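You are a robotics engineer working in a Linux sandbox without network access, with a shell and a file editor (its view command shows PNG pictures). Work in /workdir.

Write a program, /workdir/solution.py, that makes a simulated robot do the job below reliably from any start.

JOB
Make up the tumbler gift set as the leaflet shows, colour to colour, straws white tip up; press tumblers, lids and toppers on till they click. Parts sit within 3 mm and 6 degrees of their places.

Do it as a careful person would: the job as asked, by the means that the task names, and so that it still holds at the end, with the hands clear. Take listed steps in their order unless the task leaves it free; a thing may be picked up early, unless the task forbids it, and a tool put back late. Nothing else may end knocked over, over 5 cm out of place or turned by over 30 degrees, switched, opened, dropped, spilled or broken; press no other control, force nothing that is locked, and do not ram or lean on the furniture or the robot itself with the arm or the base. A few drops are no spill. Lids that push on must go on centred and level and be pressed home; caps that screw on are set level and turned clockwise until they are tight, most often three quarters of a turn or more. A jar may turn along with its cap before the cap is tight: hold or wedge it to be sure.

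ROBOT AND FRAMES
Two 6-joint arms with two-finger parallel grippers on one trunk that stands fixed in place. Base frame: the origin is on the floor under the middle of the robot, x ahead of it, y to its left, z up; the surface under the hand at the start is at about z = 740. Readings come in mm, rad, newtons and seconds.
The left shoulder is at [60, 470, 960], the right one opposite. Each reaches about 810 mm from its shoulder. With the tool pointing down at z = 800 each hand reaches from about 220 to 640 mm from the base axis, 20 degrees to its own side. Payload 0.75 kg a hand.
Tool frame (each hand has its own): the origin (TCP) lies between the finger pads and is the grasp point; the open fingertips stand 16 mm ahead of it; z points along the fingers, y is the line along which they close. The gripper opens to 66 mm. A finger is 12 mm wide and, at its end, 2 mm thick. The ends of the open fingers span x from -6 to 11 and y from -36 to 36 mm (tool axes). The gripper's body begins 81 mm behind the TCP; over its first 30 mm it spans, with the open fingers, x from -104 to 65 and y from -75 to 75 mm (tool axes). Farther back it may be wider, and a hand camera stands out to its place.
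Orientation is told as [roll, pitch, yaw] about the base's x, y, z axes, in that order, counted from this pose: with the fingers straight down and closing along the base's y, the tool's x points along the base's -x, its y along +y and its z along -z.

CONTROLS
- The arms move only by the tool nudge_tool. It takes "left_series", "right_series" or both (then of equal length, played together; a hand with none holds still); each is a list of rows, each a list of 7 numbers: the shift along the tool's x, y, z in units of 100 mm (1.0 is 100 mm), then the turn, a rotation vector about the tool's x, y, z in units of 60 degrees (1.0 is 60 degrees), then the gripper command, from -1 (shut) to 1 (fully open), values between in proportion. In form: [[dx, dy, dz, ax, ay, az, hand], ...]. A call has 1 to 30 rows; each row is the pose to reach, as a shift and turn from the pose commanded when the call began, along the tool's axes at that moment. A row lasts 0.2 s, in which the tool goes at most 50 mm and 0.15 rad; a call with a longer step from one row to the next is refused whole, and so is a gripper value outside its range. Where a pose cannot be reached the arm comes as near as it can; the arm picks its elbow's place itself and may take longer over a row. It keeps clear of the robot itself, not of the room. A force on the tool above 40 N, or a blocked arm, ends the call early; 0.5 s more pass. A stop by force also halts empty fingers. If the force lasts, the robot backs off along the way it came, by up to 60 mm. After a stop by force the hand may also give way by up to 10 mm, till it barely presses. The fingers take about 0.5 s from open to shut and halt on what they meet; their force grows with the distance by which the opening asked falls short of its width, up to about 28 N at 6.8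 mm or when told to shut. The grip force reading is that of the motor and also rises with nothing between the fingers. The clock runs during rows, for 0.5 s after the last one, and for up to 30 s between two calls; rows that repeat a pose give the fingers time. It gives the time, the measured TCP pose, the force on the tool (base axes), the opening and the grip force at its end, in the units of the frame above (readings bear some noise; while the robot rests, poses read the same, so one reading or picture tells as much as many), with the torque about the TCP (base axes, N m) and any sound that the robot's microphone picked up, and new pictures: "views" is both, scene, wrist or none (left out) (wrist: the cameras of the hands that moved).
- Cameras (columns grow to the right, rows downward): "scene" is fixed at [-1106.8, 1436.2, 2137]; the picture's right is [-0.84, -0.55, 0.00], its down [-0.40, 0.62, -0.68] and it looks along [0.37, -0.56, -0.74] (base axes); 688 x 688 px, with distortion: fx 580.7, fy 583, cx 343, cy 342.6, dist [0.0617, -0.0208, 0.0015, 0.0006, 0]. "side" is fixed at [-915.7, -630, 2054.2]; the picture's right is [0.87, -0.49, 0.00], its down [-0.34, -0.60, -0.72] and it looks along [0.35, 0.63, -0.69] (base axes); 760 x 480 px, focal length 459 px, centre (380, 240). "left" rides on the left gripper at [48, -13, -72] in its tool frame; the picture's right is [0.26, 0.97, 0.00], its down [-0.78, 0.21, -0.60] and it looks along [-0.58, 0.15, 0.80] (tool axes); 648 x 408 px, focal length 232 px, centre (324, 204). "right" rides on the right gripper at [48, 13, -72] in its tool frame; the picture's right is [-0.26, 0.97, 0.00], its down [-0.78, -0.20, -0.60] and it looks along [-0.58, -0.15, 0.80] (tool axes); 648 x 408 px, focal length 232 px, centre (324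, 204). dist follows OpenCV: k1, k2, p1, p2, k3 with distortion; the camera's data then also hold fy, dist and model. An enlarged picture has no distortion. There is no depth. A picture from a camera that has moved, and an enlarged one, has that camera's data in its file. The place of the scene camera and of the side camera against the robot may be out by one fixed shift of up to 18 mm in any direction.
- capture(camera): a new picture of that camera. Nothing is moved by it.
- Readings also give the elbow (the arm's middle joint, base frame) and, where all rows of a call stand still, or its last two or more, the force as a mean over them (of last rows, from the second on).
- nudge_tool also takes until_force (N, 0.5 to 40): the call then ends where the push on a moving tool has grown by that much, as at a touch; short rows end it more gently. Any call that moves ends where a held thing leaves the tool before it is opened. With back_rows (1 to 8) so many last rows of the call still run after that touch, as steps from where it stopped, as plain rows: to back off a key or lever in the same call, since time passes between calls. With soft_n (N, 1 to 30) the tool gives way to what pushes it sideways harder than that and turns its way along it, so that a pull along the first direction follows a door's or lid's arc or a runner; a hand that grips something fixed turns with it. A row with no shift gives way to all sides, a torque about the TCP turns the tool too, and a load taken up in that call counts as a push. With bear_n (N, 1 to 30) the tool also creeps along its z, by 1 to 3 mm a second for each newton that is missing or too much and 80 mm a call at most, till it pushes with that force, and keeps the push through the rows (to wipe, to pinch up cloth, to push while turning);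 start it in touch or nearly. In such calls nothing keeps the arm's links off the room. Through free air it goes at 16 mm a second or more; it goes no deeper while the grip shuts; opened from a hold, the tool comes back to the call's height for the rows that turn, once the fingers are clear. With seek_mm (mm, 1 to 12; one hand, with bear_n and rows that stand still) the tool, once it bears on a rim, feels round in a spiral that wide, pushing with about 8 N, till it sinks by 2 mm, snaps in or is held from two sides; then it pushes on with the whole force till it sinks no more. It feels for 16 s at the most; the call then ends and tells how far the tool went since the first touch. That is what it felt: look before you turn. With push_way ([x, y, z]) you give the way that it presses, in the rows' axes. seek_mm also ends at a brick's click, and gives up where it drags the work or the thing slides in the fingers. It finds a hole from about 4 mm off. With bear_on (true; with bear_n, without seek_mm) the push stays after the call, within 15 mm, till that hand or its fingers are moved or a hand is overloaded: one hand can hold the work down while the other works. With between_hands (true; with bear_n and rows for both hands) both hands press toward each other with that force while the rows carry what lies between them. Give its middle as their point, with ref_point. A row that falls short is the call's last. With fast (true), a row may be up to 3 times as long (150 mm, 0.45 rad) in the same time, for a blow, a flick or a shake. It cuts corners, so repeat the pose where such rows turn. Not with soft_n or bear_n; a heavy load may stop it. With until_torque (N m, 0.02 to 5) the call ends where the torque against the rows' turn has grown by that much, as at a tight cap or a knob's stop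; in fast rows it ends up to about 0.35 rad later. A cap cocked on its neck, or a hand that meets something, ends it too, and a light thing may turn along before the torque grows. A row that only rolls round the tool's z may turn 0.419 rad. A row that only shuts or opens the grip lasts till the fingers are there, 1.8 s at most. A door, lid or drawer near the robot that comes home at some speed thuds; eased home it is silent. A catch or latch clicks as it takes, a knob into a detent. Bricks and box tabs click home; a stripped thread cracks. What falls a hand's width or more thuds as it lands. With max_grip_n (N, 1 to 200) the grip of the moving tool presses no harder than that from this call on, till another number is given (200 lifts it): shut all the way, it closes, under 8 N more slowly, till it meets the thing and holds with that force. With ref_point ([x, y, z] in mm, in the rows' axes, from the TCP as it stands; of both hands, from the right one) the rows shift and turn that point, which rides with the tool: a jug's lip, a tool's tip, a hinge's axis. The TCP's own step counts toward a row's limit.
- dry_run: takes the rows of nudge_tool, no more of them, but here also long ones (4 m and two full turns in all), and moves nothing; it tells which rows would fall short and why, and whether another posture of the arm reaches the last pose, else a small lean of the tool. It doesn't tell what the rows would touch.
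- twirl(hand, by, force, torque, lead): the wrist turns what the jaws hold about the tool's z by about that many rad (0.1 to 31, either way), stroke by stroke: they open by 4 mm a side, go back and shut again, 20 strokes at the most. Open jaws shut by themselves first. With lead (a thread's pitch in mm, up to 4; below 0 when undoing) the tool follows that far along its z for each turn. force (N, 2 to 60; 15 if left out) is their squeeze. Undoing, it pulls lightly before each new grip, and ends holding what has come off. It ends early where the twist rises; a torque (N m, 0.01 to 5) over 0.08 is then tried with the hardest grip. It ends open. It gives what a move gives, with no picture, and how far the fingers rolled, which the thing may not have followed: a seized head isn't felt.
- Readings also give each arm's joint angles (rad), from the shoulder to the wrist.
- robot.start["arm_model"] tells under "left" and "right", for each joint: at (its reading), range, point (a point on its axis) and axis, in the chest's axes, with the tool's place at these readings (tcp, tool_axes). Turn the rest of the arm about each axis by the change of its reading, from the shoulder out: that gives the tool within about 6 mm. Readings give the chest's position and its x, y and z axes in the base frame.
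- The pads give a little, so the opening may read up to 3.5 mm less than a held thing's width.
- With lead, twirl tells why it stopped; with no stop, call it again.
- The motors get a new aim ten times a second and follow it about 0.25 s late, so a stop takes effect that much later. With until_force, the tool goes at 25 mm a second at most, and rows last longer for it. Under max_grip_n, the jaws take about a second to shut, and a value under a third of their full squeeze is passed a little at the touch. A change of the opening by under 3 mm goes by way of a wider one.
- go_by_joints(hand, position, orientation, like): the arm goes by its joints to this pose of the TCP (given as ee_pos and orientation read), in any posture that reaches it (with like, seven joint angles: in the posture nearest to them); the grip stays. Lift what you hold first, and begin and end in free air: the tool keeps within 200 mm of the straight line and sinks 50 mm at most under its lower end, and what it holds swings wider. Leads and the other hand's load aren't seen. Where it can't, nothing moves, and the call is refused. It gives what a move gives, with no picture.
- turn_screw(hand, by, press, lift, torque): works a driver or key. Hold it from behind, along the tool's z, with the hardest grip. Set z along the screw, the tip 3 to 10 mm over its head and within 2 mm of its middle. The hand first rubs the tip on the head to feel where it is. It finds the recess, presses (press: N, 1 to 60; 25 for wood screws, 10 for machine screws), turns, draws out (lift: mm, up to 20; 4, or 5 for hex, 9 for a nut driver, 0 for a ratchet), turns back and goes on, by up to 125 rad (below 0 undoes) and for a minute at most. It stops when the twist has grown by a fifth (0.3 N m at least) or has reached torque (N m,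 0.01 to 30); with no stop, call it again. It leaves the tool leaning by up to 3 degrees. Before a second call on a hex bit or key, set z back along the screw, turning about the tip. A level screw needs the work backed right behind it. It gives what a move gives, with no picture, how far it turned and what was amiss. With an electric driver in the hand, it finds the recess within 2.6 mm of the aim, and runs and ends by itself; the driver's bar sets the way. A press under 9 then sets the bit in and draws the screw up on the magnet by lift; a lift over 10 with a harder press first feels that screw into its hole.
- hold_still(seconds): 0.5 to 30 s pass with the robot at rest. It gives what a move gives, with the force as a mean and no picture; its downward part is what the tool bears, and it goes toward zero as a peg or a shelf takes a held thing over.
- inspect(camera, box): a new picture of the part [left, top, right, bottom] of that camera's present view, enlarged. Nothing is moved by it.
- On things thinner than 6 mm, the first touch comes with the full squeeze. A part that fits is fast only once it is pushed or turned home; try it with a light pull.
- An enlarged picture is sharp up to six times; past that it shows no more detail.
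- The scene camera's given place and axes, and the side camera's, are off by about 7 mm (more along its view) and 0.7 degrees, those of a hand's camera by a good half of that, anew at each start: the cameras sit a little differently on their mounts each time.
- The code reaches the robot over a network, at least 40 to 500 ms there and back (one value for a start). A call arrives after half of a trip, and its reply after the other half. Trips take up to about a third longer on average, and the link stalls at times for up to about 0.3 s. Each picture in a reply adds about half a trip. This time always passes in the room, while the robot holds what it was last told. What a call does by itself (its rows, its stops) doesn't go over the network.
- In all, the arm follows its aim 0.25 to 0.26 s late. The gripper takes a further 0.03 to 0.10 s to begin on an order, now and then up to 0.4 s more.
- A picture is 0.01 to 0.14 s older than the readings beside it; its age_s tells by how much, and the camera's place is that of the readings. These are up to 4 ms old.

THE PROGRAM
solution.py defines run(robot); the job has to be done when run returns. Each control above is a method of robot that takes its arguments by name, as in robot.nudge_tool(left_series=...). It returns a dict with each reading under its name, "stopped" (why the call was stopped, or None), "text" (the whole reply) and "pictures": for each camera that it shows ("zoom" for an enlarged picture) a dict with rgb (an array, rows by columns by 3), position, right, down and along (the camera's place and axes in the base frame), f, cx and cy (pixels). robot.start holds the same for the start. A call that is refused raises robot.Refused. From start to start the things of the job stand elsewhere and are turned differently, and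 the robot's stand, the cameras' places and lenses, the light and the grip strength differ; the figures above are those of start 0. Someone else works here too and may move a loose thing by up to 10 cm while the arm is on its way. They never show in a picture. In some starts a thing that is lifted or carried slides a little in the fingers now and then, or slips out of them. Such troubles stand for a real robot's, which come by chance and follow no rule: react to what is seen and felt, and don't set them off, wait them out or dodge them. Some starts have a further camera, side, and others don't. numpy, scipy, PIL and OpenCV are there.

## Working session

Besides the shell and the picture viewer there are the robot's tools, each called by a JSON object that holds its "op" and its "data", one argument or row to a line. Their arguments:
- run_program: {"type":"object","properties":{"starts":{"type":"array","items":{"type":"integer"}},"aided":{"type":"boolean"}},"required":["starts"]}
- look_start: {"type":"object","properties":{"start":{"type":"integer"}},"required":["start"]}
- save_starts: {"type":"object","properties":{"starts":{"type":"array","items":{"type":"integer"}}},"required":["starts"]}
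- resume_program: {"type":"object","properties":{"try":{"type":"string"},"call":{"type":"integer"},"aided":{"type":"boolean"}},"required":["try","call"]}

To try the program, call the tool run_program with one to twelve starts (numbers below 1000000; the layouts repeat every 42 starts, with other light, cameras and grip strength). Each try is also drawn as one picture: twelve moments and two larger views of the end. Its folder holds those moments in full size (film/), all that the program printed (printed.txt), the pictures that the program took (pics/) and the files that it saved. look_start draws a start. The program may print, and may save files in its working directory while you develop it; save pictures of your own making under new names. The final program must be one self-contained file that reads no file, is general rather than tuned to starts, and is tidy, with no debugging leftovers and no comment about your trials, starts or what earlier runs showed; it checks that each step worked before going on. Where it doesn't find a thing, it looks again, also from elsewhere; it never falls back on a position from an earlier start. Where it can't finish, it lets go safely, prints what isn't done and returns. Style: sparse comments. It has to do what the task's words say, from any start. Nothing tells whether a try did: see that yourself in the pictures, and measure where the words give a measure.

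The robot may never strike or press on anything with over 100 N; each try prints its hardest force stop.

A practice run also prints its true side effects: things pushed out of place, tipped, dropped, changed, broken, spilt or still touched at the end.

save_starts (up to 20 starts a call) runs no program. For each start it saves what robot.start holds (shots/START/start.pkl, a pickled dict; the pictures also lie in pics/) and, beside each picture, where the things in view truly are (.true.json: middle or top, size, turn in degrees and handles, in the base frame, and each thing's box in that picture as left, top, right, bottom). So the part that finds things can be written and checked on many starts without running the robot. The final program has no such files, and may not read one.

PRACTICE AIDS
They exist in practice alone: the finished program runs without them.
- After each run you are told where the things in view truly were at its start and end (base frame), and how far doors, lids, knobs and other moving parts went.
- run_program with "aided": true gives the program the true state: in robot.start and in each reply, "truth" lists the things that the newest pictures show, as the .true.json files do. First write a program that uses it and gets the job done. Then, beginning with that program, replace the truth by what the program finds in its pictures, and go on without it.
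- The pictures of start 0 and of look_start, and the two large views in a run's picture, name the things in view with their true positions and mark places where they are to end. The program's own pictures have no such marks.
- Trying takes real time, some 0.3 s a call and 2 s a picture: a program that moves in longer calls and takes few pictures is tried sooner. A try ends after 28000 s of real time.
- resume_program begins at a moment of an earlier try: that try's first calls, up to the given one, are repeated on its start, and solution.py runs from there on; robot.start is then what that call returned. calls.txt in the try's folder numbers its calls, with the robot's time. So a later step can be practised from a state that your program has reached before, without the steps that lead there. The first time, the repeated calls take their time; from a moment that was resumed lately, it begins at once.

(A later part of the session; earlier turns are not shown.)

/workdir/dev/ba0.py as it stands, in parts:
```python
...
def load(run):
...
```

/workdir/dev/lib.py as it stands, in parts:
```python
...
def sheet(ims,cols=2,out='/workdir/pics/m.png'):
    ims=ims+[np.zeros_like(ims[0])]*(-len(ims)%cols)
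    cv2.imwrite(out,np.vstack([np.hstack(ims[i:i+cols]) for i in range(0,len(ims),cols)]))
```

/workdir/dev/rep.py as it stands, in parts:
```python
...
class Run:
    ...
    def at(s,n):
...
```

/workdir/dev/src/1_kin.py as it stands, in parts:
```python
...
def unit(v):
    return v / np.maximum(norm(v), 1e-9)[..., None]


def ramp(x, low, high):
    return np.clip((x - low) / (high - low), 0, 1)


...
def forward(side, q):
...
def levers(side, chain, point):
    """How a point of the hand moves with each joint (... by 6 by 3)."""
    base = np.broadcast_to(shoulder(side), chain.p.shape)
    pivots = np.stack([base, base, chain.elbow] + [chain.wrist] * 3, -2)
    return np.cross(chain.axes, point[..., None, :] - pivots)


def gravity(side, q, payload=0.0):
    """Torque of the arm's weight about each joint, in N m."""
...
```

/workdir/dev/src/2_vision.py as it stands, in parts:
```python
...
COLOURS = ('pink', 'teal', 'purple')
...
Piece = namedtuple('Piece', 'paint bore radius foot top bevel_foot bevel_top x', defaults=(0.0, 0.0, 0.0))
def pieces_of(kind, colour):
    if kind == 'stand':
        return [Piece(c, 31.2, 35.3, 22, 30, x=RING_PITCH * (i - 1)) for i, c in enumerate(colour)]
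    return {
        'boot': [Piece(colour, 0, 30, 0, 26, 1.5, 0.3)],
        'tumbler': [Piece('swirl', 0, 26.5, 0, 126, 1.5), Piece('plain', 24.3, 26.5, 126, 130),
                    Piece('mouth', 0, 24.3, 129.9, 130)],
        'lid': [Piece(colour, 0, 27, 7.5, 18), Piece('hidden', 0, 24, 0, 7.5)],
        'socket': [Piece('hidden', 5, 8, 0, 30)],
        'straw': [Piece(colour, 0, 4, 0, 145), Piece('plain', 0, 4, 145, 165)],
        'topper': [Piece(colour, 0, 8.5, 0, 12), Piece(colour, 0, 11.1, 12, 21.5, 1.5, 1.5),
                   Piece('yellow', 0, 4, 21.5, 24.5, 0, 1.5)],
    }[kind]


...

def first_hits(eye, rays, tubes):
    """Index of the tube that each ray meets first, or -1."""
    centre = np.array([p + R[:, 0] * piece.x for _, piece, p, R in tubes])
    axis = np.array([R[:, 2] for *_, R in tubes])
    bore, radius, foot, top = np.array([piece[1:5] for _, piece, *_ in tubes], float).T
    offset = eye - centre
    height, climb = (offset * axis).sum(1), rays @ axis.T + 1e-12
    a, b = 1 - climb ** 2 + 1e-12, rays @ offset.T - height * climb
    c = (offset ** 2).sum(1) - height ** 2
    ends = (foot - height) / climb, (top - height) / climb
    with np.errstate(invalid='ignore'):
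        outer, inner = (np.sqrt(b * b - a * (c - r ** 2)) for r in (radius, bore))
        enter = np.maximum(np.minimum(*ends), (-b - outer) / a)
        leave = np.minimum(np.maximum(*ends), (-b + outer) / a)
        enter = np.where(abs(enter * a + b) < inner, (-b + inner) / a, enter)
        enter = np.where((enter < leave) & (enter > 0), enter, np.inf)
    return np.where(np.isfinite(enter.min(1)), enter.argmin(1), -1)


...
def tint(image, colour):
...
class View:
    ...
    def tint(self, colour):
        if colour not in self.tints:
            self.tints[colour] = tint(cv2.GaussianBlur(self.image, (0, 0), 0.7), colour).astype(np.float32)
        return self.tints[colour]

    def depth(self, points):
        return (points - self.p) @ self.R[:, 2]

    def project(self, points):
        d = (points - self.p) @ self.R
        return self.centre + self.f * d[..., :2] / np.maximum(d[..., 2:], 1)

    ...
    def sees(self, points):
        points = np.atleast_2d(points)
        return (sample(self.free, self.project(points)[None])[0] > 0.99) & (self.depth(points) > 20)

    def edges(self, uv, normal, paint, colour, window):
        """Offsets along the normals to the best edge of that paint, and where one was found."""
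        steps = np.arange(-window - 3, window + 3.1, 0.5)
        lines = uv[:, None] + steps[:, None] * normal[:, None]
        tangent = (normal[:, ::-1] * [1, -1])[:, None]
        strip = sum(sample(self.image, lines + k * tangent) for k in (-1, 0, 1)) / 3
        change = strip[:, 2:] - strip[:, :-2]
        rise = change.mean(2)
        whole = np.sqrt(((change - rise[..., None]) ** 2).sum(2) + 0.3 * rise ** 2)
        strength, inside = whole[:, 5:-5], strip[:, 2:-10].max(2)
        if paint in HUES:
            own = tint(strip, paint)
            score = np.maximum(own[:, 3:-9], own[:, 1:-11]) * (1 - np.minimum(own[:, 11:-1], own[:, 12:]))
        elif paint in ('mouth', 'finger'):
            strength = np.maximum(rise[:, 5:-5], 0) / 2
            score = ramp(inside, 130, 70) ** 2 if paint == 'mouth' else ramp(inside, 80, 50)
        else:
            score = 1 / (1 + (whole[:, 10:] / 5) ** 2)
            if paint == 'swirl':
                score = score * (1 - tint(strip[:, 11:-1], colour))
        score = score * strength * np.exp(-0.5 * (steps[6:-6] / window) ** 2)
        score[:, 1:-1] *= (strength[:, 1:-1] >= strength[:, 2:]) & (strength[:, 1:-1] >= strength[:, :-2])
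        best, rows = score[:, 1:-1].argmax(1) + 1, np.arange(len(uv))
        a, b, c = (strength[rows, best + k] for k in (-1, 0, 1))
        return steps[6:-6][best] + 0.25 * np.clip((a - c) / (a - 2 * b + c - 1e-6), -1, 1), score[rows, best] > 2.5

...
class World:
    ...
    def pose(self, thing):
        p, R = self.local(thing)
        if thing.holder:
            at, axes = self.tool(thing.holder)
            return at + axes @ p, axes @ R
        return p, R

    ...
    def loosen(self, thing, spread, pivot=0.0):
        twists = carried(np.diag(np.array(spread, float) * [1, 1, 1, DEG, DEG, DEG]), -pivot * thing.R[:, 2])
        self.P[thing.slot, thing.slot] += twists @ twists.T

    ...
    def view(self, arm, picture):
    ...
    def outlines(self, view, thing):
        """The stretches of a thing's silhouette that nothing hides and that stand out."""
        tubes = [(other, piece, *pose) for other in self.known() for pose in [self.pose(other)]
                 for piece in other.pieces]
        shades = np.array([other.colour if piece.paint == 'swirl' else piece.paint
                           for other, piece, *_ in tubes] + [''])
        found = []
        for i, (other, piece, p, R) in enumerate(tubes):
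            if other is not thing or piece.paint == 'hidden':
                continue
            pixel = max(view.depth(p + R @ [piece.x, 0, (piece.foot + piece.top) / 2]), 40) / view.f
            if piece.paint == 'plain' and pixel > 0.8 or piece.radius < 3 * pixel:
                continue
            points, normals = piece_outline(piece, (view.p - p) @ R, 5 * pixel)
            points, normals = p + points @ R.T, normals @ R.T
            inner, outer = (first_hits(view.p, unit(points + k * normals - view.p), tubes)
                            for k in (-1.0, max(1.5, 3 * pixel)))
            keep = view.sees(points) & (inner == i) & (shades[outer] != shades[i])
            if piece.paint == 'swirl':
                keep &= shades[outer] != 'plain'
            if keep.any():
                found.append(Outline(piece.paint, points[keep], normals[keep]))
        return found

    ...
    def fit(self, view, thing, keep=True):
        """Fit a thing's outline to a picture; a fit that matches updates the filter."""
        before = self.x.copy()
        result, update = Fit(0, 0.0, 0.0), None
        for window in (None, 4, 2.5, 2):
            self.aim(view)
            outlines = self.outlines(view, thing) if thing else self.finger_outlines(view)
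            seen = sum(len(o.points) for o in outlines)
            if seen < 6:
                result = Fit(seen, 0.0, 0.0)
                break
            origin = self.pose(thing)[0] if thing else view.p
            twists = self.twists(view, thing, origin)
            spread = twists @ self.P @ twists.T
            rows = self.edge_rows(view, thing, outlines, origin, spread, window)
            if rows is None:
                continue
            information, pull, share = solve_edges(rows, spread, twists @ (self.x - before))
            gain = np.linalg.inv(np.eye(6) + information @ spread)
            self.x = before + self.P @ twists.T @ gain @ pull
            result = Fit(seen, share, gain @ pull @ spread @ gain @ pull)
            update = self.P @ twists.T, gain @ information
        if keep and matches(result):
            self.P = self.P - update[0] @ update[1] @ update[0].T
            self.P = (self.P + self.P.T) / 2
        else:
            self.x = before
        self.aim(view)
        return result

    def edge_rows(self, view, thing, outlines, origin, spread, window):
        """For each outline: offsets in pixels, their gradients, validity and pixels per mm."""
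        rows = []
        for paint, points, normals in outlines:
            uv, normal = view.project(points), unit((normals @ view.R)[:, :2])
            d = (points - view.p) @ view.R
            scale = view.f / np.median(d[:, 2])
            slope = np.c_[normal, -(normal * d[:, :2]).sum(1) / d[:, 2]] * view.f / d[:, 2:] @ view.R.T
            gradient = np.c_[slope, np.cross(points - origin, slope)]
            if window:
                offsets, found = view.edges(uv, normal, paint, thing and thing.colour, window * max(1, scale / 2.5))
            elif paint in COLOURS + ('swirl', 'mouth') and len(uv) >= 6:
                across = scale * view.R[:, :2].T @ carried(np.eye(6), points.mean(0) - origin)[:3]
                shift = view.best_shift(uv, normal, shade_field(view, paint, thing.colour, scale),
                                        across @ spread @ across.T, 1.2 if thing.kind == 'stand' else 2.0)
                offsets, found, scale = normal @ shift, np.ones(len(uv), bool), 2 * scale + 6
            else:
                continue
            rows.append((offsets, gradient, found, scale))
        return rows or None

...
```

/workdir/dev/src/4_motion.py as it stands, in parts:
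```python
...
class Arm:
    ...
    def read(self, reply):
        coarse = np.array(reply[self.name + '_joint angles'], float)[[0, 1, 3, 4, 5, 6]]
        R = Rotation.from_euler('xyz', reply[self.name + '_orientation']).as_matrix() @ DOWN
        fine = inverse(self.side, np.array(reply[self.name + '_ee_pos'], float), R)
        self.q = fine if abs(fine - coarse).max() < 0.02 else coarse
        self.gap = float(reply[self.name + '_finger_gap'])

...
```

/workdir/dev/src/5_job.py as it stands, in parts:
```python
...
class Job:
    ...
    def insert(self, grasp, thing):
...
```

```bash
cd /workdir; cat > dev/s4.py <<'E'
exec(open('/workdir/dev/lib.py').read())
np.set_printoptions(linewidth=220,formatter={'float':lambda x:f'{x:6.2f}'})
S=[]
for r in sys.argv[1:]:
    D=pickle.load(open(glob.glob(f'/workdir/runs/{r}*')[0]+'/log.pkl','rb'))
    S+=[dict(s,run=r) for s in D['servos'] if s['free'] and not (r=='007' and s['n']>228)]
def rows(s):
    q=s['q']; g=gravity(s['side'],q,s['payload'])
    steps=np.diff(np.vstack([s['before'],s['path']]),axis=0)
    way=np.array([next((w for w in s['way'][::-1,j] if w),0) for j in range(6)])
    ext=s['cmd'][-1].copy()
    for j in range(6):
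        k=np.nonzero(s['way'][:,j])[0]
        if len(k): ext[j]=s['cmd'][k[-1],j]
    c=forward(s['side'],q); J=np.vstack([levers(s['side'],c,c.p).T,c.axes.T])
    return 1000*(ext-q),way,g,J,abs(steps.sum(0))*1000
for side,run in sorted({(s['side'],s['run']) for s in S}):
    R=[rows(s) for s in S if s['side']==side and s['run']==run]; R=[r for r in R if (r[1]!=0).all() and r[4].min()>.3]
    A=[];b=[];W=[]
    for u,way,g,J,mv in R:
        X=np.zeros((6,6,4))
        for j in range(6): X[j,j]=[way[j],way[j]*abs(g[j]),g[j],1]
        Ji=np.linalg.inv(J); C=Ji@np.diag([.5]*3+[.003]*3)**2@Ji.T*1e6+np.eye(6)*1.0**2
        L=np.linalg.cholesky(np.linalg.inv(C)).T; A.append(L@X.reshape(6,-1)); b.append(L@u); W.append((X.reshape(6,-1),u,J))
    A=np.vstack(A); b=np.concatenate(b); prior=np.array([[3.8,0,0,0],[5,1.2,-2.8,0],[6,0,-2.8,0],[2.5,0,-18,0],[3,0,-8,0],[3,0,-18,0]]).ravel(); sd=np.tile([3,1,3,3.],6)
    x=np.linalg.solve(A.T@A+np.diag(1/sd**2),A.T@b+prior/sd**2)
    print(run,side,len(R)); print(x.reshape(6,4)); res=np.array([J@(u-X@x)/1000 for X,u,J in W])*[1,1,1,1000,1000,1000]
    print('cart sd',res.std(0),'joint sd',np.array([u-X@x for X,u,J in W]).std(0))
E
python3 dev/s4.py 007
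```

```text
007 -1 26
[[  5.14   0.00   0.00   0.32]
 [  3.92   1.42  -2.91  -1.52]
 [  8.18  -0.69  -2.62   0.01]
 [  1.20  -0.18 -16.04   0.41]
 [  2.08  -0.26  -9.34   0.22]
 [  3.98  -0.00 -18.01   0.77]]
cart sd [  0.77   0.61   0.86   2.42   3.48   2.51] joint sd [  1.39   2.56   4.23   3.17   3.94   3.55]
007 1 39
[[  4.65   0.00   0.00  -0.44]
 [  4.69   1.18  -3.23   2.01]
 [  6.36  -0.08  -2.38  -0.24]
 [  1.70   0.26 -15.17   0.72]
 [  5.11  -0.26  -5.77  -0.88]
 [  3.93   0.00 -18.01  -0.21]]
cart sd [  0.67   0.76   1.00   2.38   2.39   2.57] joint sd [  1.33   2.90   3.98   3.72   3.47   3.86]
```

```bash
cd /workdir; K=0.95 C=3 python3 dev/rep.py 007 raw 5 7 9 11 13 15 18 20 22 24 26 28 >/dev/null
```

```text
(no output)
```

View /workdir/pics/m.png

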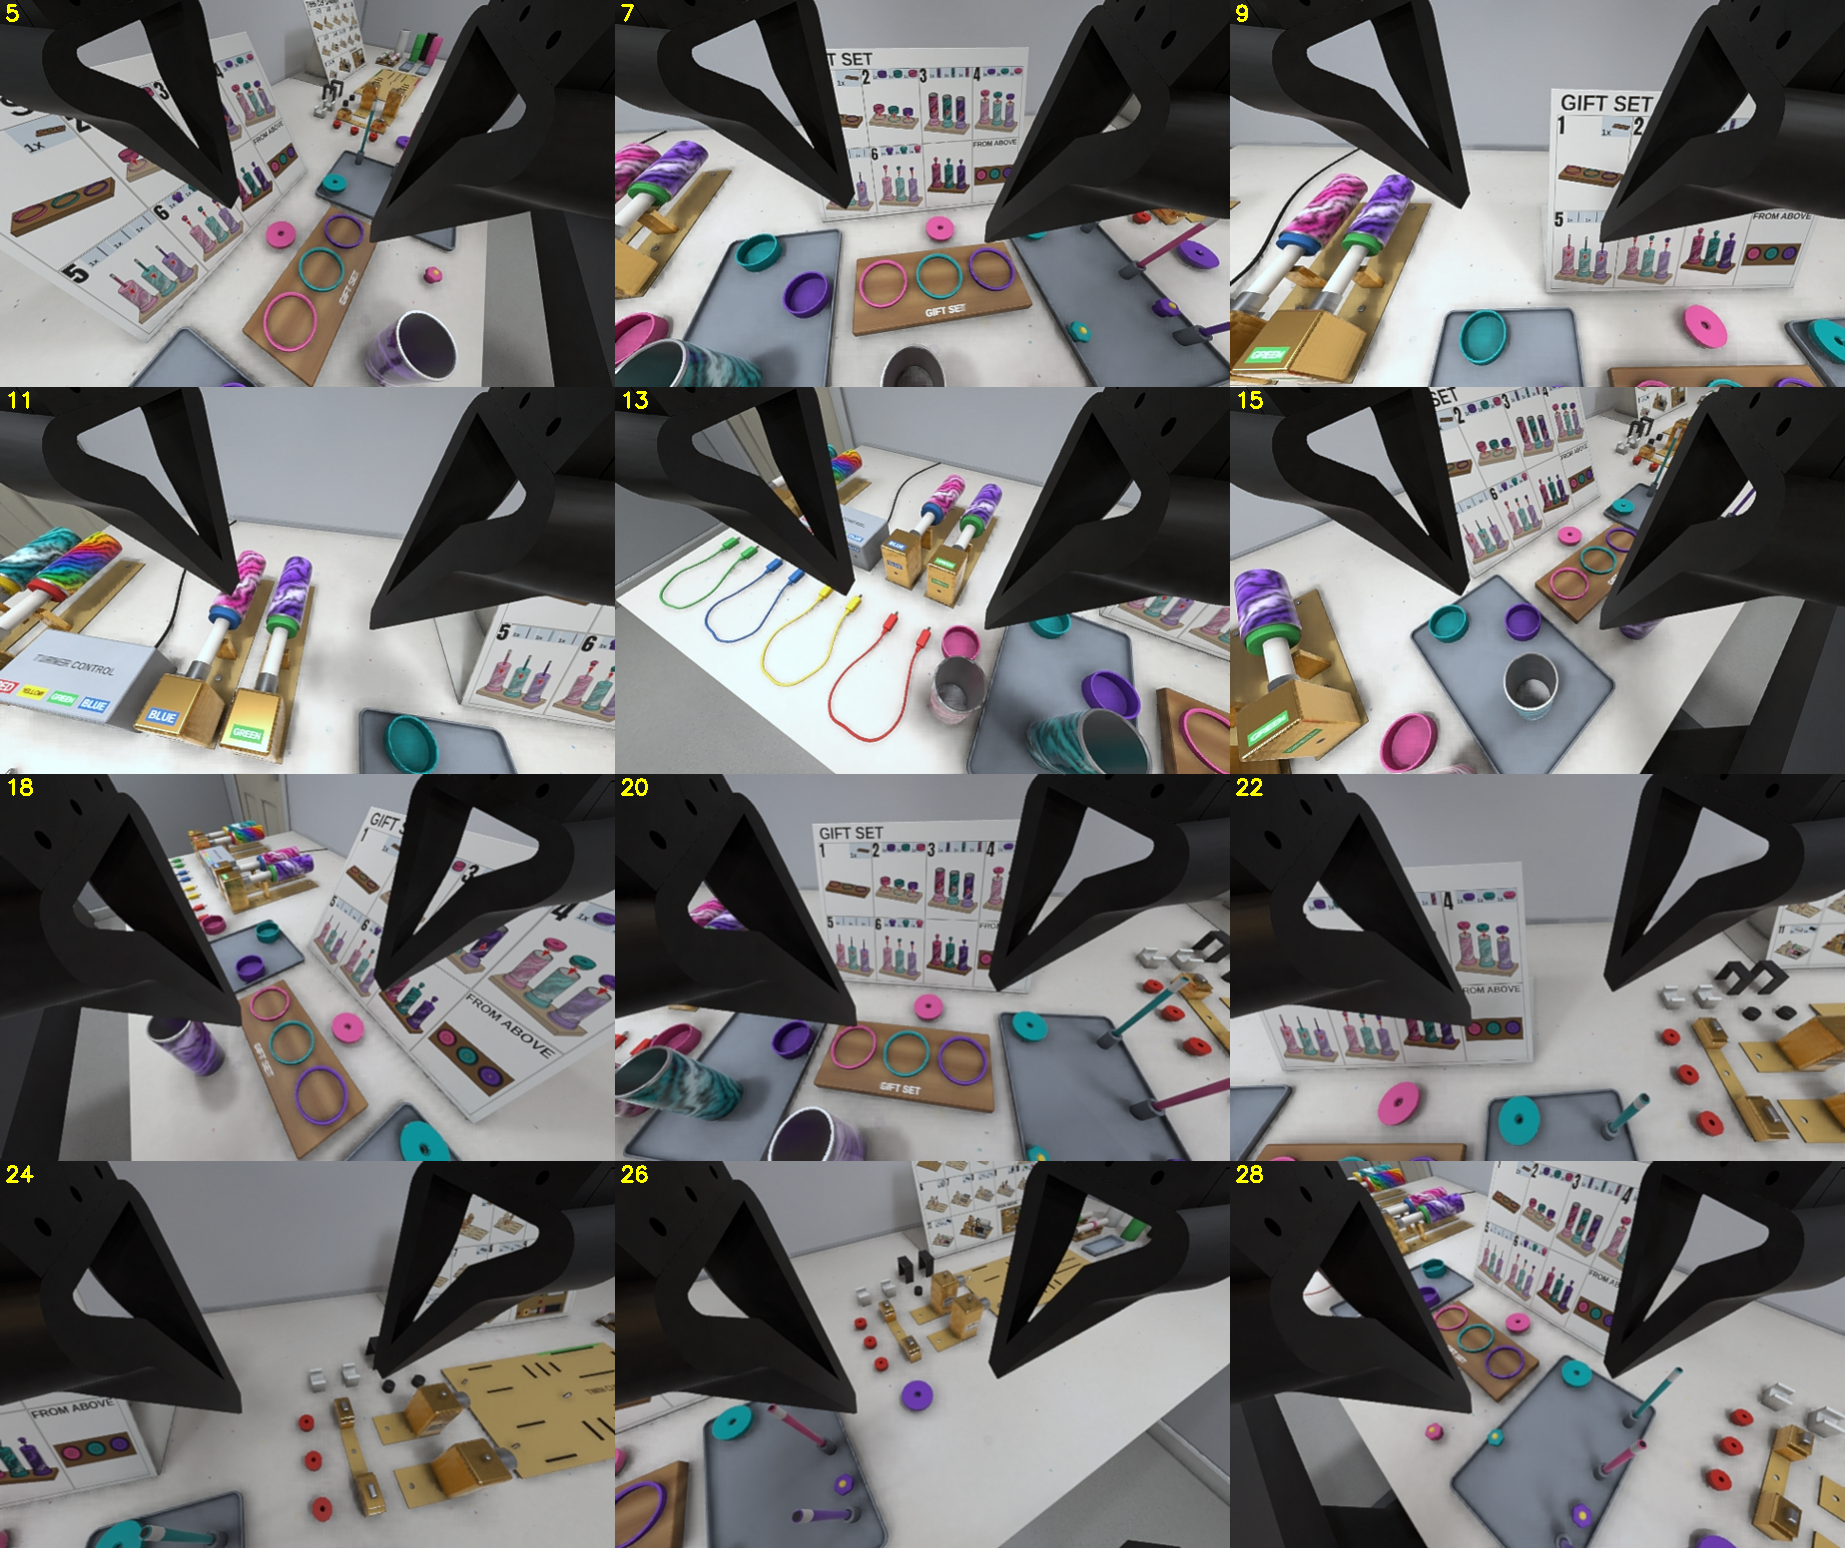

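```bash
cd /workdir; python3 - <<'E'
import re
p='dev/src/2_vision.py'; s=open(p).read()
s=s.replace("""        'tumbler': [Piece('swirl', 0, 26.5, 0, 126, 1.5), Piece('plain', 24.3, 26.5, 126, 130),
                    Piece('mouth', 0, 24.3, 129.9, 130)],
        'lid': [Piece(colour, 0, 27, 7.5, 18), Piece('hidden', 0, 24, 0, 7.5)],""","""        'tumbler': [Piece('swirl', 0, 26.5, 0, 127, 1.5), Piece('plain', 0, 26.5, 127, 130),
                    Piece('mouth', 0, 24.5, 130, 130.05)],
        'lid': [Piece(colour, 0, 27, 8, 18), Piece('hidden', 0, 24, 0, 8)],""")
s=s.replace("""        'topper': [Piece(colour, 0, 8.5, 0, 12), Piece(colour, 0, 11.1, 12, 21.5, 1.5, 1.5),
                   Piece('yellow', 0, 4, 21.5, 24.5, 0, 1.5)],""","""        'topper': [Piece(colour, 0, 8.5, 0, 12), Piece(colour, 0, 11.1, 12, 22, 1.5, 2.5),
                   Piece('yellow', 0, 4, 22, 24, 0, 1.0)],""")
s=s.replace("""        elif paint in ('mouth', 'finger'):
            strength = np.maximum(rise[:, 5:-5], 0) / 2
            score = ramp(inside, 130, 70) ** 2 if paint == 'mouth' else ramp(inside, 80, 50)
        else:
            score = 1 / (1 + (whole[:, 10:] / 5) ** 2)
            if paint == 'swirl':
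                score = score * (1 - tint(strip[:, 11:-1], colour))
""","""        elif paint == 'finger':
            strength, score = np.maximum(rise[:, 5:-5], 0) / 2, ramp(inside, 80, 50)
        else:
            own, calm = tint(strip, colour), 1 / (1 + (whole[:, 10:] / 5) ** 2)
            score = (calm * (1 - own[:, 11:-1]) if paint == 'swirl'
                     else np.maximum(calm, own[:, 11:-1]) * (1 - own[:, 1:-11]))
""")
s=s.replace("""            if window:
                offsets""","""            if window and paint != 'mouth':
                offsets""")
s=s.replace("elif paint in COLOURS + ('swirl', 'mouth') and len(uv) >= 6:","elif not window and paint in COLOURS + ('swirl', 'mouth') and len(uv) >= 6:")
s=s.replace("seen = sum(len(o.points) for o in outlines)","seen = sum(len(o.points) for o in outlines if o.paint != 'mouth')")
s=s.replace("""            keep = view.sees(points) & (inner == i) & (shades[outer] != shades[i])
""","""            keep = view.sees(points) & (owners[inner] == thing) & (shades[outer] != shades[i])
            keep &= (inner == i) | (shades[inner] == 'mouth')
""")
s=s.replace("""        found = []
        for i, (other, piece, p, R) in enumerate(tubes):""","""        owners = np.array([other for other, *_ in tubes] + [None])
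        found = []
        for i, (other, piece, p, R) in enumerate(tubes):""")
open(p,'w').write(s)
E
cat > dev/cal.py <<'E'
from rep import *
import rep
r=Run(sys.argv[1]); kind=sys.argv[2]
cases=[]
for n in r.looks:
    w,v,ts=r.at(n)
    for t in ts:
        if t.kind==kind and v.f>300: cases.append((n,w,v,t))
def score(pieces,verbose=False):
    tot=[]
    for n,w,v,t in cases:
        t.pieces=[p._replace(paint=t.colour) if p.paint=='pink' and kind!='stand' else p for p in pieces]
        x,P=w.x.copy(),w.P.copy(); w.loosen(t,[2,2,2,1,1,0]); f=w.fit(v,t); res=[]
        for paint,X,N in w.outlines(v,t):
            if paint=='mouth': continue
            uv=v.project(X); nn=unit((N@v.R)[:,:2]); sc=v.f/np.median(v.depth(X)); d,ok=v.edges(uv,nn,paint,t.colour,2*max(1,sc/2.5))
            res+=list(np.where(ok,np.minimum(abs(d)/sc,.6),.6))
        if len(res)>20: tot.append(np.mean(res))
        if verbose: print(n,t,f.seen,round(f.share,2),round(np.mean(res),3) if res else '',end=' | ')
        w.x,w.P=x,P
    return np.mean(tot)
P=pieces_of(kind,'pink' if kind!='stand' else COLOURS); best=score(P,True); print(best)
params=eval(sys.argv[3])
for step in(.6,.3):
  for group in params:
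    for sg in(1,-1):
        while True:
            Q=list(P)
            for i,f in group: Q[i]=Q[i]._replace(**{f:getattr(Q[i],f)+sg*step})
            if any(getattr(Q[i],f)<0 for i,f in group): break
            sc=score(Q)
            if sc<best-.001: best,P=sc,Q
            else: break
print(P,best); score(P,True)
E
cd dev; (python3 cal.py 007 topper "[[(0,'radius')],[(1,'radius')],[(1,'foot'),(0,'top')],[(1,'top'),(2,'foot')],[(1,'bevel_top')],[(1,'bevel_foot')],[(2,'radius')],[(2,'top')],[(2,'bevel_top')],[(0,'bevel_foot')]]" > /tmp/a.txt &  python3 cal.py 007 tumbler "[[(0,'top'),(1,'foot')],[(1,'bevel_top')],[(0,'radius')],[(0,'bevel_foot')]]"; wait; echo; cat /tmp/a.txt)
```

```text
76 teal tumbler 140 0.62 0.267 | 79 teal tumbler 142 0.86 0.215 | 84 teal tumbler 121 0.93 0.256 | 86 teal tumbler 116 0.93 0.237 | 100 purple tumbler 156 0.68 0.248 | 103 purple tumbler 136 0.63 0.27 | 110 purple tumbler 95 0.63 0.259 | 112 purple tumbler 92 0.47 0.339 | 133 teal tumbler 76 0.33 0.449 | 135 teal tumbler 70 0.29 0.431 | 161 purple tumbler 64 0.5 0.355 | 163 purple tumbler 56 0.62 0.253 | 0.298218719411098
[Piece(paint='swirl', bore=0, radius=26.5, foot=0, top=127.6, bevel_foot=1.5, bevel_top=0.0, x=0.0), Piece(paint='plain', bore=0, radius=26.5, foot=127.6, top=130, bevel_foot=0.0, bevel_top=0.6, x=0.0), Piece(paint='mouth', bore=0, radius=24.5, foot=130, top=130.05, bevel_foot=0.0, bevel_top=0.0, x=0.0)] 0.256023896320645
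76 teal tumbler 142 0.54 0.299 | 79 teal tumbler 120 0.85 0.173 | 84 teal tumbler 100 0.9 0.138 | 86 teal tumbler 96 0.91 0.129 | 100 purple tumbler 167 0.76 0.217 | 103 purple tumbler 135 0.65 0.252 | 110 purple tumbler 97 0.65 0.269 | 112 purple tumbler 92 0.68 0.215 | 133 teal tumbler 74 0.36 0.417 | 135 teal tumbler 66 0.52 0.336 | 161 purple tumbler 60 0.43 0.379 | 163 purple tumbler 53 0.64 0.249 | 
217 teal topper 83 0.65 0.276 | 220 teal topper 95 0.75 0.296 | 226 teal topper 66 0.92 0.18 | 228 teal topper 64 0.86 0.199 | 0.2376835283158623
[Piece(paint='pink', bore=0, radius=8.2, foot=0, top=12.600000000000001, bevel_foot=0.3, bevel_top=0.0, x=0.0), Piece(paint='pink', bore=0, radius=11.4, foot=12.600000000000001, top=22, bevel_foot=0.9000000000000001, bevel_top=3.4, x=0.0), Piece(paint='yellow', bore=0, radius=3.7, foot=22, top=24.3, bevel_foot=0, bevel_top=1.0, x=0.0)] 0.14337013181147287
217 teal topper 80 0.8 0.184 | 220 teal topper 82 0.94 0.128 | 226 teal topper 60 0.95 0.099 | 228 teal topper 59 0.83 0.162 | 
```

```bash
cd /workdir; python3 - <<'E'
p='dev/src/2_vision.py'; s=open(p).read()
s=s.replace("Piece('swirl', 0, 26.5, 0, 127, 1.5), Piece('plain', 0, 26.5, 127, 130)","Piece('swirl', 0, 26.5, 0, 127.4, 1.5), Piece('plain', 0, 26.5, 127.4, 130, 0, 0.4)")
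s=s.replace("""[Piece(colour, 0, 8.5, 0, 12), Piece(colour, 0, 11.1, 12, 22, 1.5, 2.5),
                   Piece('yellow', 0, 4, 22, 24, 0, 1.0)]""","""[Piece(colour, 0, 8.2, 0, 12.6, 0.3), Piece(colour, 0, 11.4, 12.6, 22, 0.9, 3.4),
                   Piece('yellow', 0, 3.7, 22, 24.3, 0, 1.0)]""")
open(p,'w').write(s)
E
python3 dev/rep.py 007 76 103 110 133 161 217
```

```text
76 [('teal tumbler', Fit(seen=142, share=np.float64(0.6126760563380281), surprise=np.float64(1.0689521034802116)))]
103 [('purple tumbler', Fit(seen=137, share=np.float64(0.6642335766423357), surprise=np.float64(3.5036883582201708)))]
110 [('purple tumbler', Fit(seen=96, share=np.float64(0.6666666666666666), surprise=np.float64(4.4978012933636755))), ('purple boot', Fit(seen=0, share=0.0, surprise=0.0))]
133 [('teal lid', Fit(seen=62, share=np.float64(0.9516129032258065), surprise=np.float64(0.19508883037890312))), ('teal tumbler', Fit(seen=76, share=np.float64(0.5131578947368421), surprise=np.float64(2.324512565702727)))]
161 [('purple lid', Fit(seen=67, share=np.float64(0.9552238805970149), surprise=np.float64(0.15863749662942603))), ('purple tumbler', Fit(seen=58, share=np.float64(0.4827586206896552), surprise=np.float64(2.699475579210962)))]
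217 [('teal topper', Fit(seen=80, share=np.float64(0.775), surprise=np.float64(21.082050850709827)))]
```

View /workdir/pics/m.png

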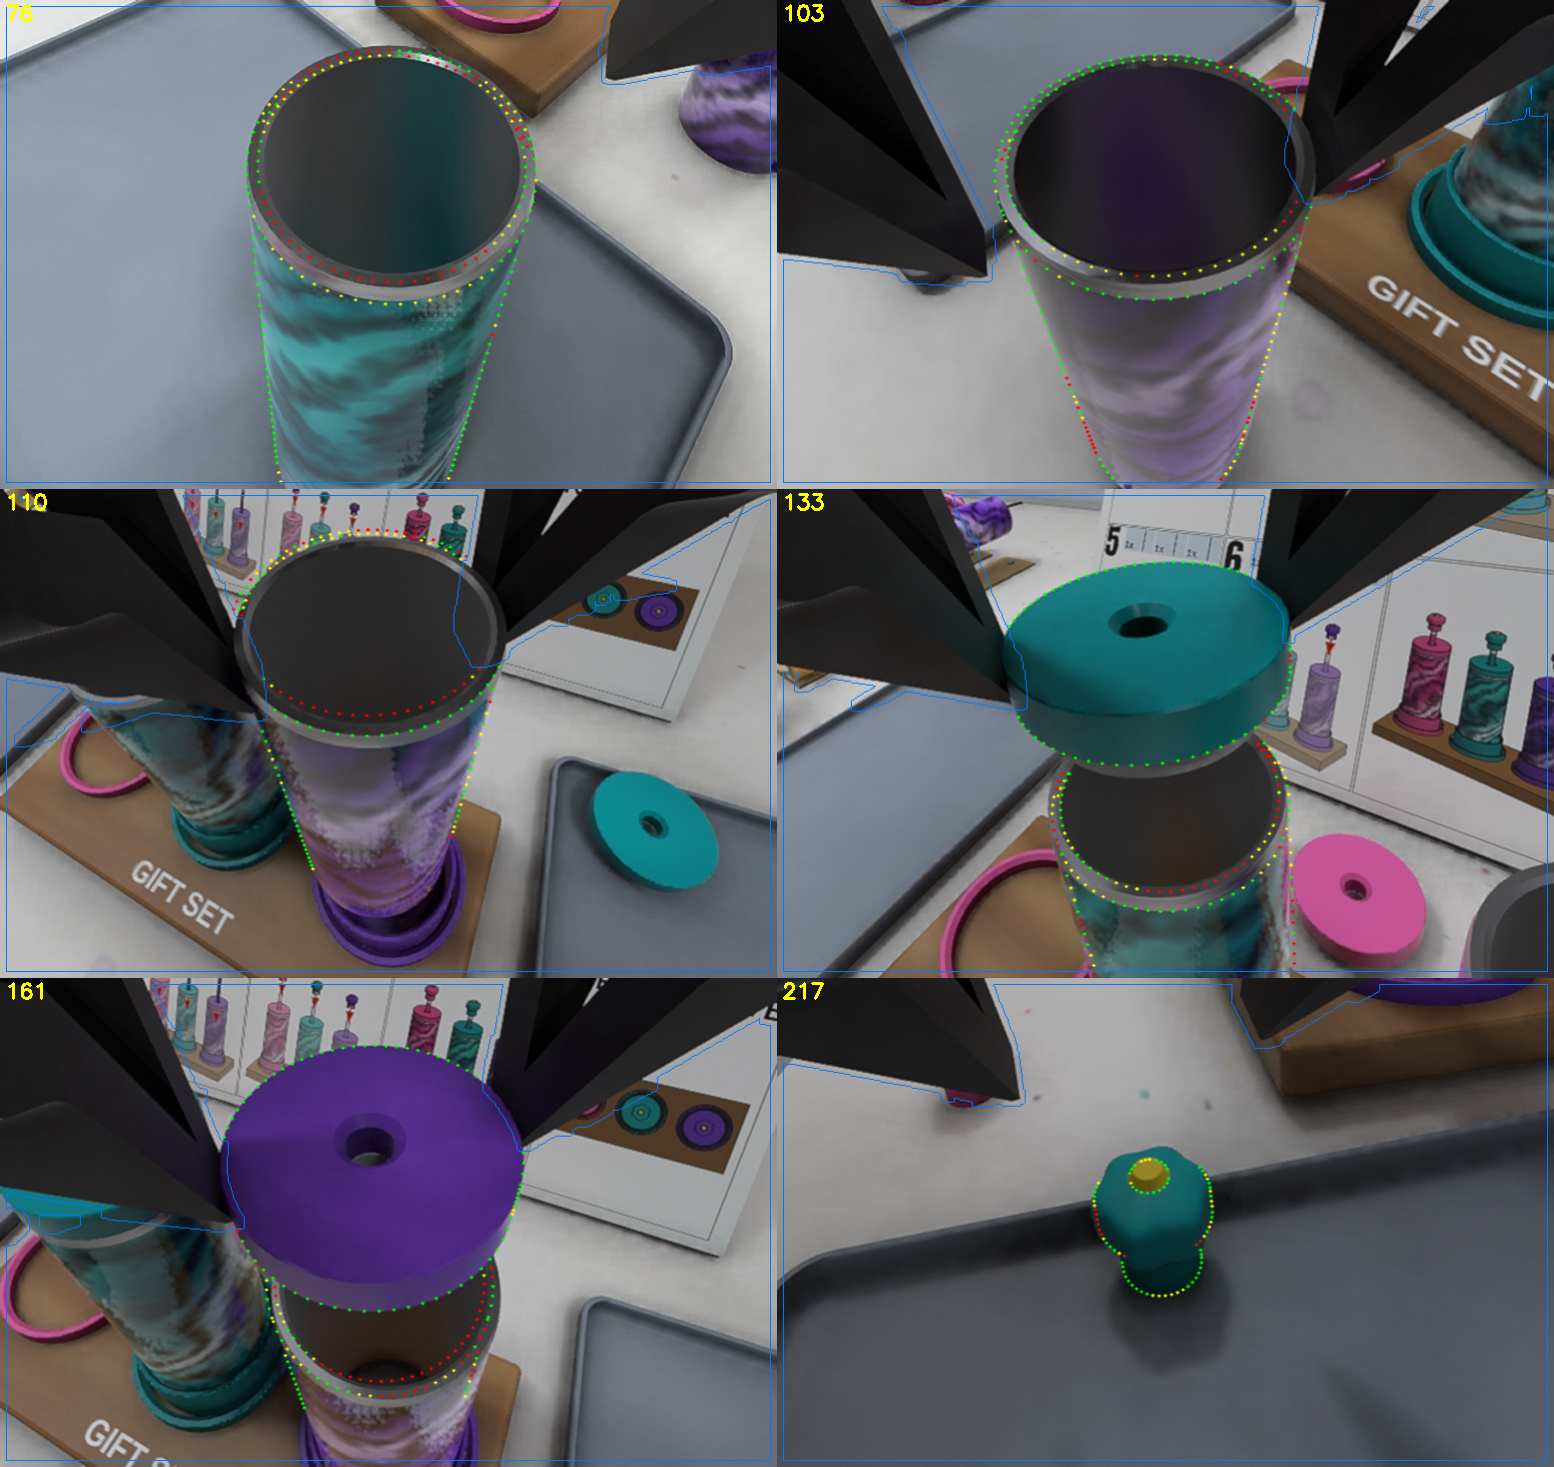

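```bash
cd /workdir; python3 - <<'E'
p='dev/src/2_vision.py'; s=open(p).read()
s=s.replace("""Piece('plain', 0, 26.5, 127.4, 130, 0, 0.4),
                    Piece('mouth', 0, 24.5, 130, 130.05)]""","""Piece('band', 0, 26.5, 127.4, 129.9),
                    Piece('mouth', 0, 26.5, 129.9, 130)]""")
s=s.replace("""        elif paint == 'finger':
            strength, score = np.maximum(rise[:, 5:-5], 0) / 2, ramp(inside, 80, 50)
        else:
            own, calm = tint(strip, colour), 1 / (1 + (whole[:, 10:] / 5) ** 2)
            score = (calm * (1 - own[:, 11:-1]) if paint == 'swirl'
                     else np.maximum(calm, own[:, 11:-1]) * (1 - own[:, 1:-11]))
""","""        elif paint in ('mouth', 'finger'):
            strength = np.maximum(rise[:, 5:-5], 0) / 2
            score = ramp(inside, 160, 80) if paint == 'mouth' else ramp(inside, 80, 50)
        else:
            own, calm = tint(strip, colour), 1 / (1 + (whole[:, 10:] / 5) ** 2)
            within, beyond = own[:, 1:-11], own[:, 11:-1]
            score = {'swirl': calm * (1 - beyond), 'band': beyond * (1 - within),
                     'plain': np.maximum(calm, beyond) * (1 - within)}[paint]
""")
s=s.replace("if window and paint != 'mouth':","if window:").replace("elif not window and paint in","elif paint in").replace(" for o in outlines if o.paint != 'mouth')"," for o in outlines)")
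s=s.replace("""            inner, outer = (first_hits(view.p, unit(points + k * normals - view.p), tubes)
                            for k in (-1.0, max(1.5, 3 * pixel)))
            keep = view.sees(points) & (owners[inner] == thing) & (shades[outer] != shades[i])
            keep &= (inner == i) | (shades[inner] == 'mouth')
            if piece.paint == 'swirl':
                keep &= shades[outer] != 'plain'
""","""            inner = first_hits(view.p, unit(points - normals - view.p), tubes)
            outer = first_hits(view.p, unit(points + max(1.5, 3 * pixel) * normals - view.p), tubes,
                               None if piece.bore else i)
            keep = view.sees(points) & (inner == i) & (shades[outer] != shades[i])
            if piece.paint == 'swirl':
                keep &= (shades[outer] != 'band') & (shades[outer] != 'mouth')
""")
s=s.replace("        owners = np.array([other for other, *_ in tubes] + [None])\n","")
s=s.replace("if piece.paint == 'plain' and pixel > 0.8","if piece.paint in ('plain', 'band') and pixel > 0.8")
s=s.replace("def first_hits(eye, rays, tubes):","def first_hits(eye, rays, tubes, skip=None):")
s=s.replace("""        enter = np.where((enter < leave) & (enter > 0), enter, np.inf)
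""","""        enter = np.where((enter < leave) & (enter > 0) & (np.arange(len(tubes)) != skip), enter, np.inf)
""")
open(p,'w').write(s)
E
K=1.0 C=3 python3 dev/rep.py 007 76 79 84 100 103 110 112 133 135 161 163 217 | sed 's/np.float64//g'
```

```text
76 [('teal tumbler', Fit(seen=140, share=(0.8142857142857143), surprise=(1.8911348060064672)))]
79 [('teal tumbler', Fit(seen=140, share=(0.7071428571428572), surprise=(1.3328471826765909)))]
84 [('teal tumbler', Fit(seen=115, share=(0.7565217391304347), surprise=(1.4049807030221841))), ('teal boot', Fit(seen=0, share=0.0, surprise=0.0))]
100 [('purple tumbler', Fit(seen=143, share=(0.42657342657342656), surprise=(1.642556913483322)))]
103 [('purple tumbler', Fit(seen=142, share=(0.47183098591549294), surprise=(3.2708225792265835)))]
110 [('purple tumbler', Fit(seen=104, share=(0.8365384615384616), surprise=(12.543524085740497))), ('purple boot', Fit(seen=0, share=0.0, surprise=0.0))]
112 [('purple tumbler', Fit(seen=99, share=(0.5555555555555556), surprise=(0.8309430249679384))), ('purple boot', Fit(seen=0, share=0.0, surprise=0.0))]
133 [('teal lid', Fit(seen=62, share=(0.9516129032258065), surprise=(0.19508883037890312))), ('teal tumbler', Fit(seen=84, share=(0.6666666666666666), surprise=(0.9864796986710048)))]
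135 [('teal lid', Fit(seen=61, share=(0.9344262295081968), surprise=(1.2383298424107565))), ('teal tumbler', Fit(seen=82, share=(0.6585365853658537), surprise=(0.2910511767069375)))]
161 [('purple lid', Fit(seen=67, share=(0.9552238805970149), surprise=(0.15863749662942603))), ('purple tumbler', Fit(seen=55, share=(0.5272727272727272), surprise=(2.2508641044077216)))]
163 [('purple lid', Fit(seen=66, share=(0.9393939393939394), surprise=(0.32089237611061))), ('purple tumbler', Fit(seen=51, share=(0.8627450980392157), surprise=(4.605115270057723)))]
217 [('teal topper', Fit(seen=101, share=(0.7326732673267327), surprise=(21.463410019780767)))]
```

View /workdir/pics/m.png

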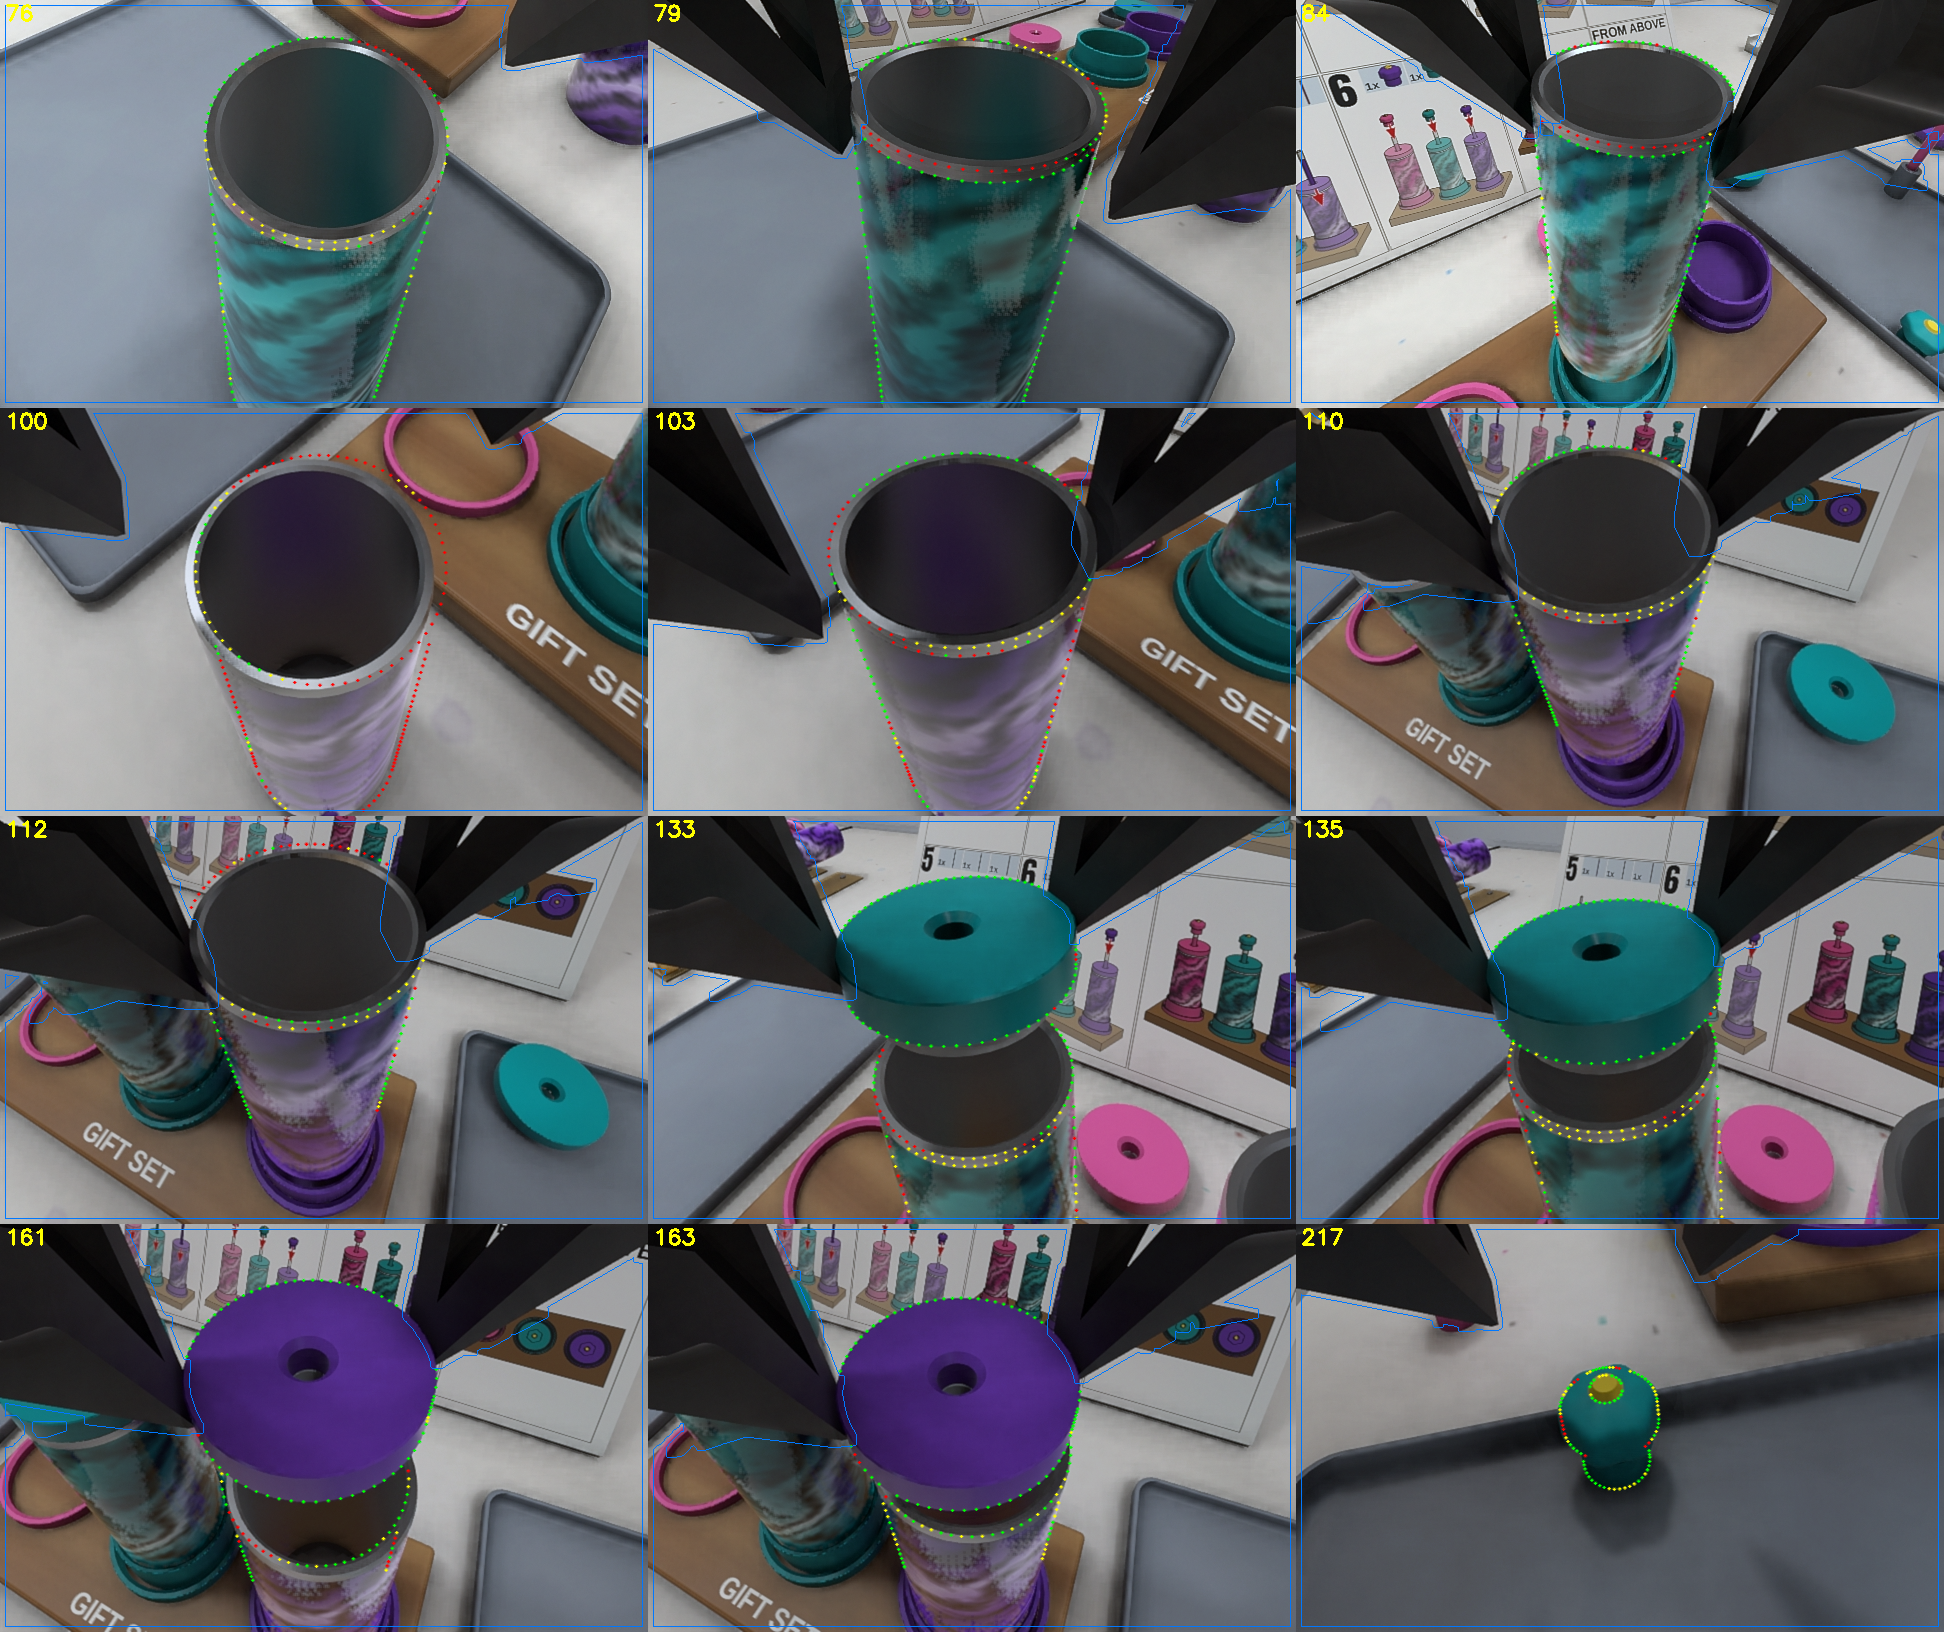

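```bash
cd /workdir; python3 - <<'E'
import sys; sys.path.insert(0,'dev'); sys.argv=['x']
from rep import *
r=Run('007'); ims=[]
for n,box in((76,(190,25,460,265)),(103,(170,35,460,265)),(100,(175,50,445,300)),(133,(215,190,440,365))):
    w,v,ts=r.at(n); im=np.clip(v.image[::-1,::-1,::-1],0,255); im=(255*(im/255)**.7).astype(np.uint8)[box[1]:box[3],box[0]:box[2]]
    k=900/im.shape[1]; im=cv2.resize(im,None,fx=k,fy=k,interpolation=cv2.INTER_CUBIC); o=np.zeros((830,900,3),np.uint8); o[:min(830,im.shape[0])]=im[:830,:900]; ims.append(o)
    t=ts[-1]; p,R=w.pose(t); print(n,k,v.f,(v.p-p)@R-[0,0,130])
sheet(ims)
E
```

```text
76 3.3333333333333335 531.1 [ 10.95 -76.39  99.15]
103 3.103448275862069 427.7 [ 4.02 61.43 60.24]
100 3.3333333333333335 576.4 [  4.42  63.69 112.01]
133 4.0 425.3 [-65.83 -57.44  90.3 ]
```

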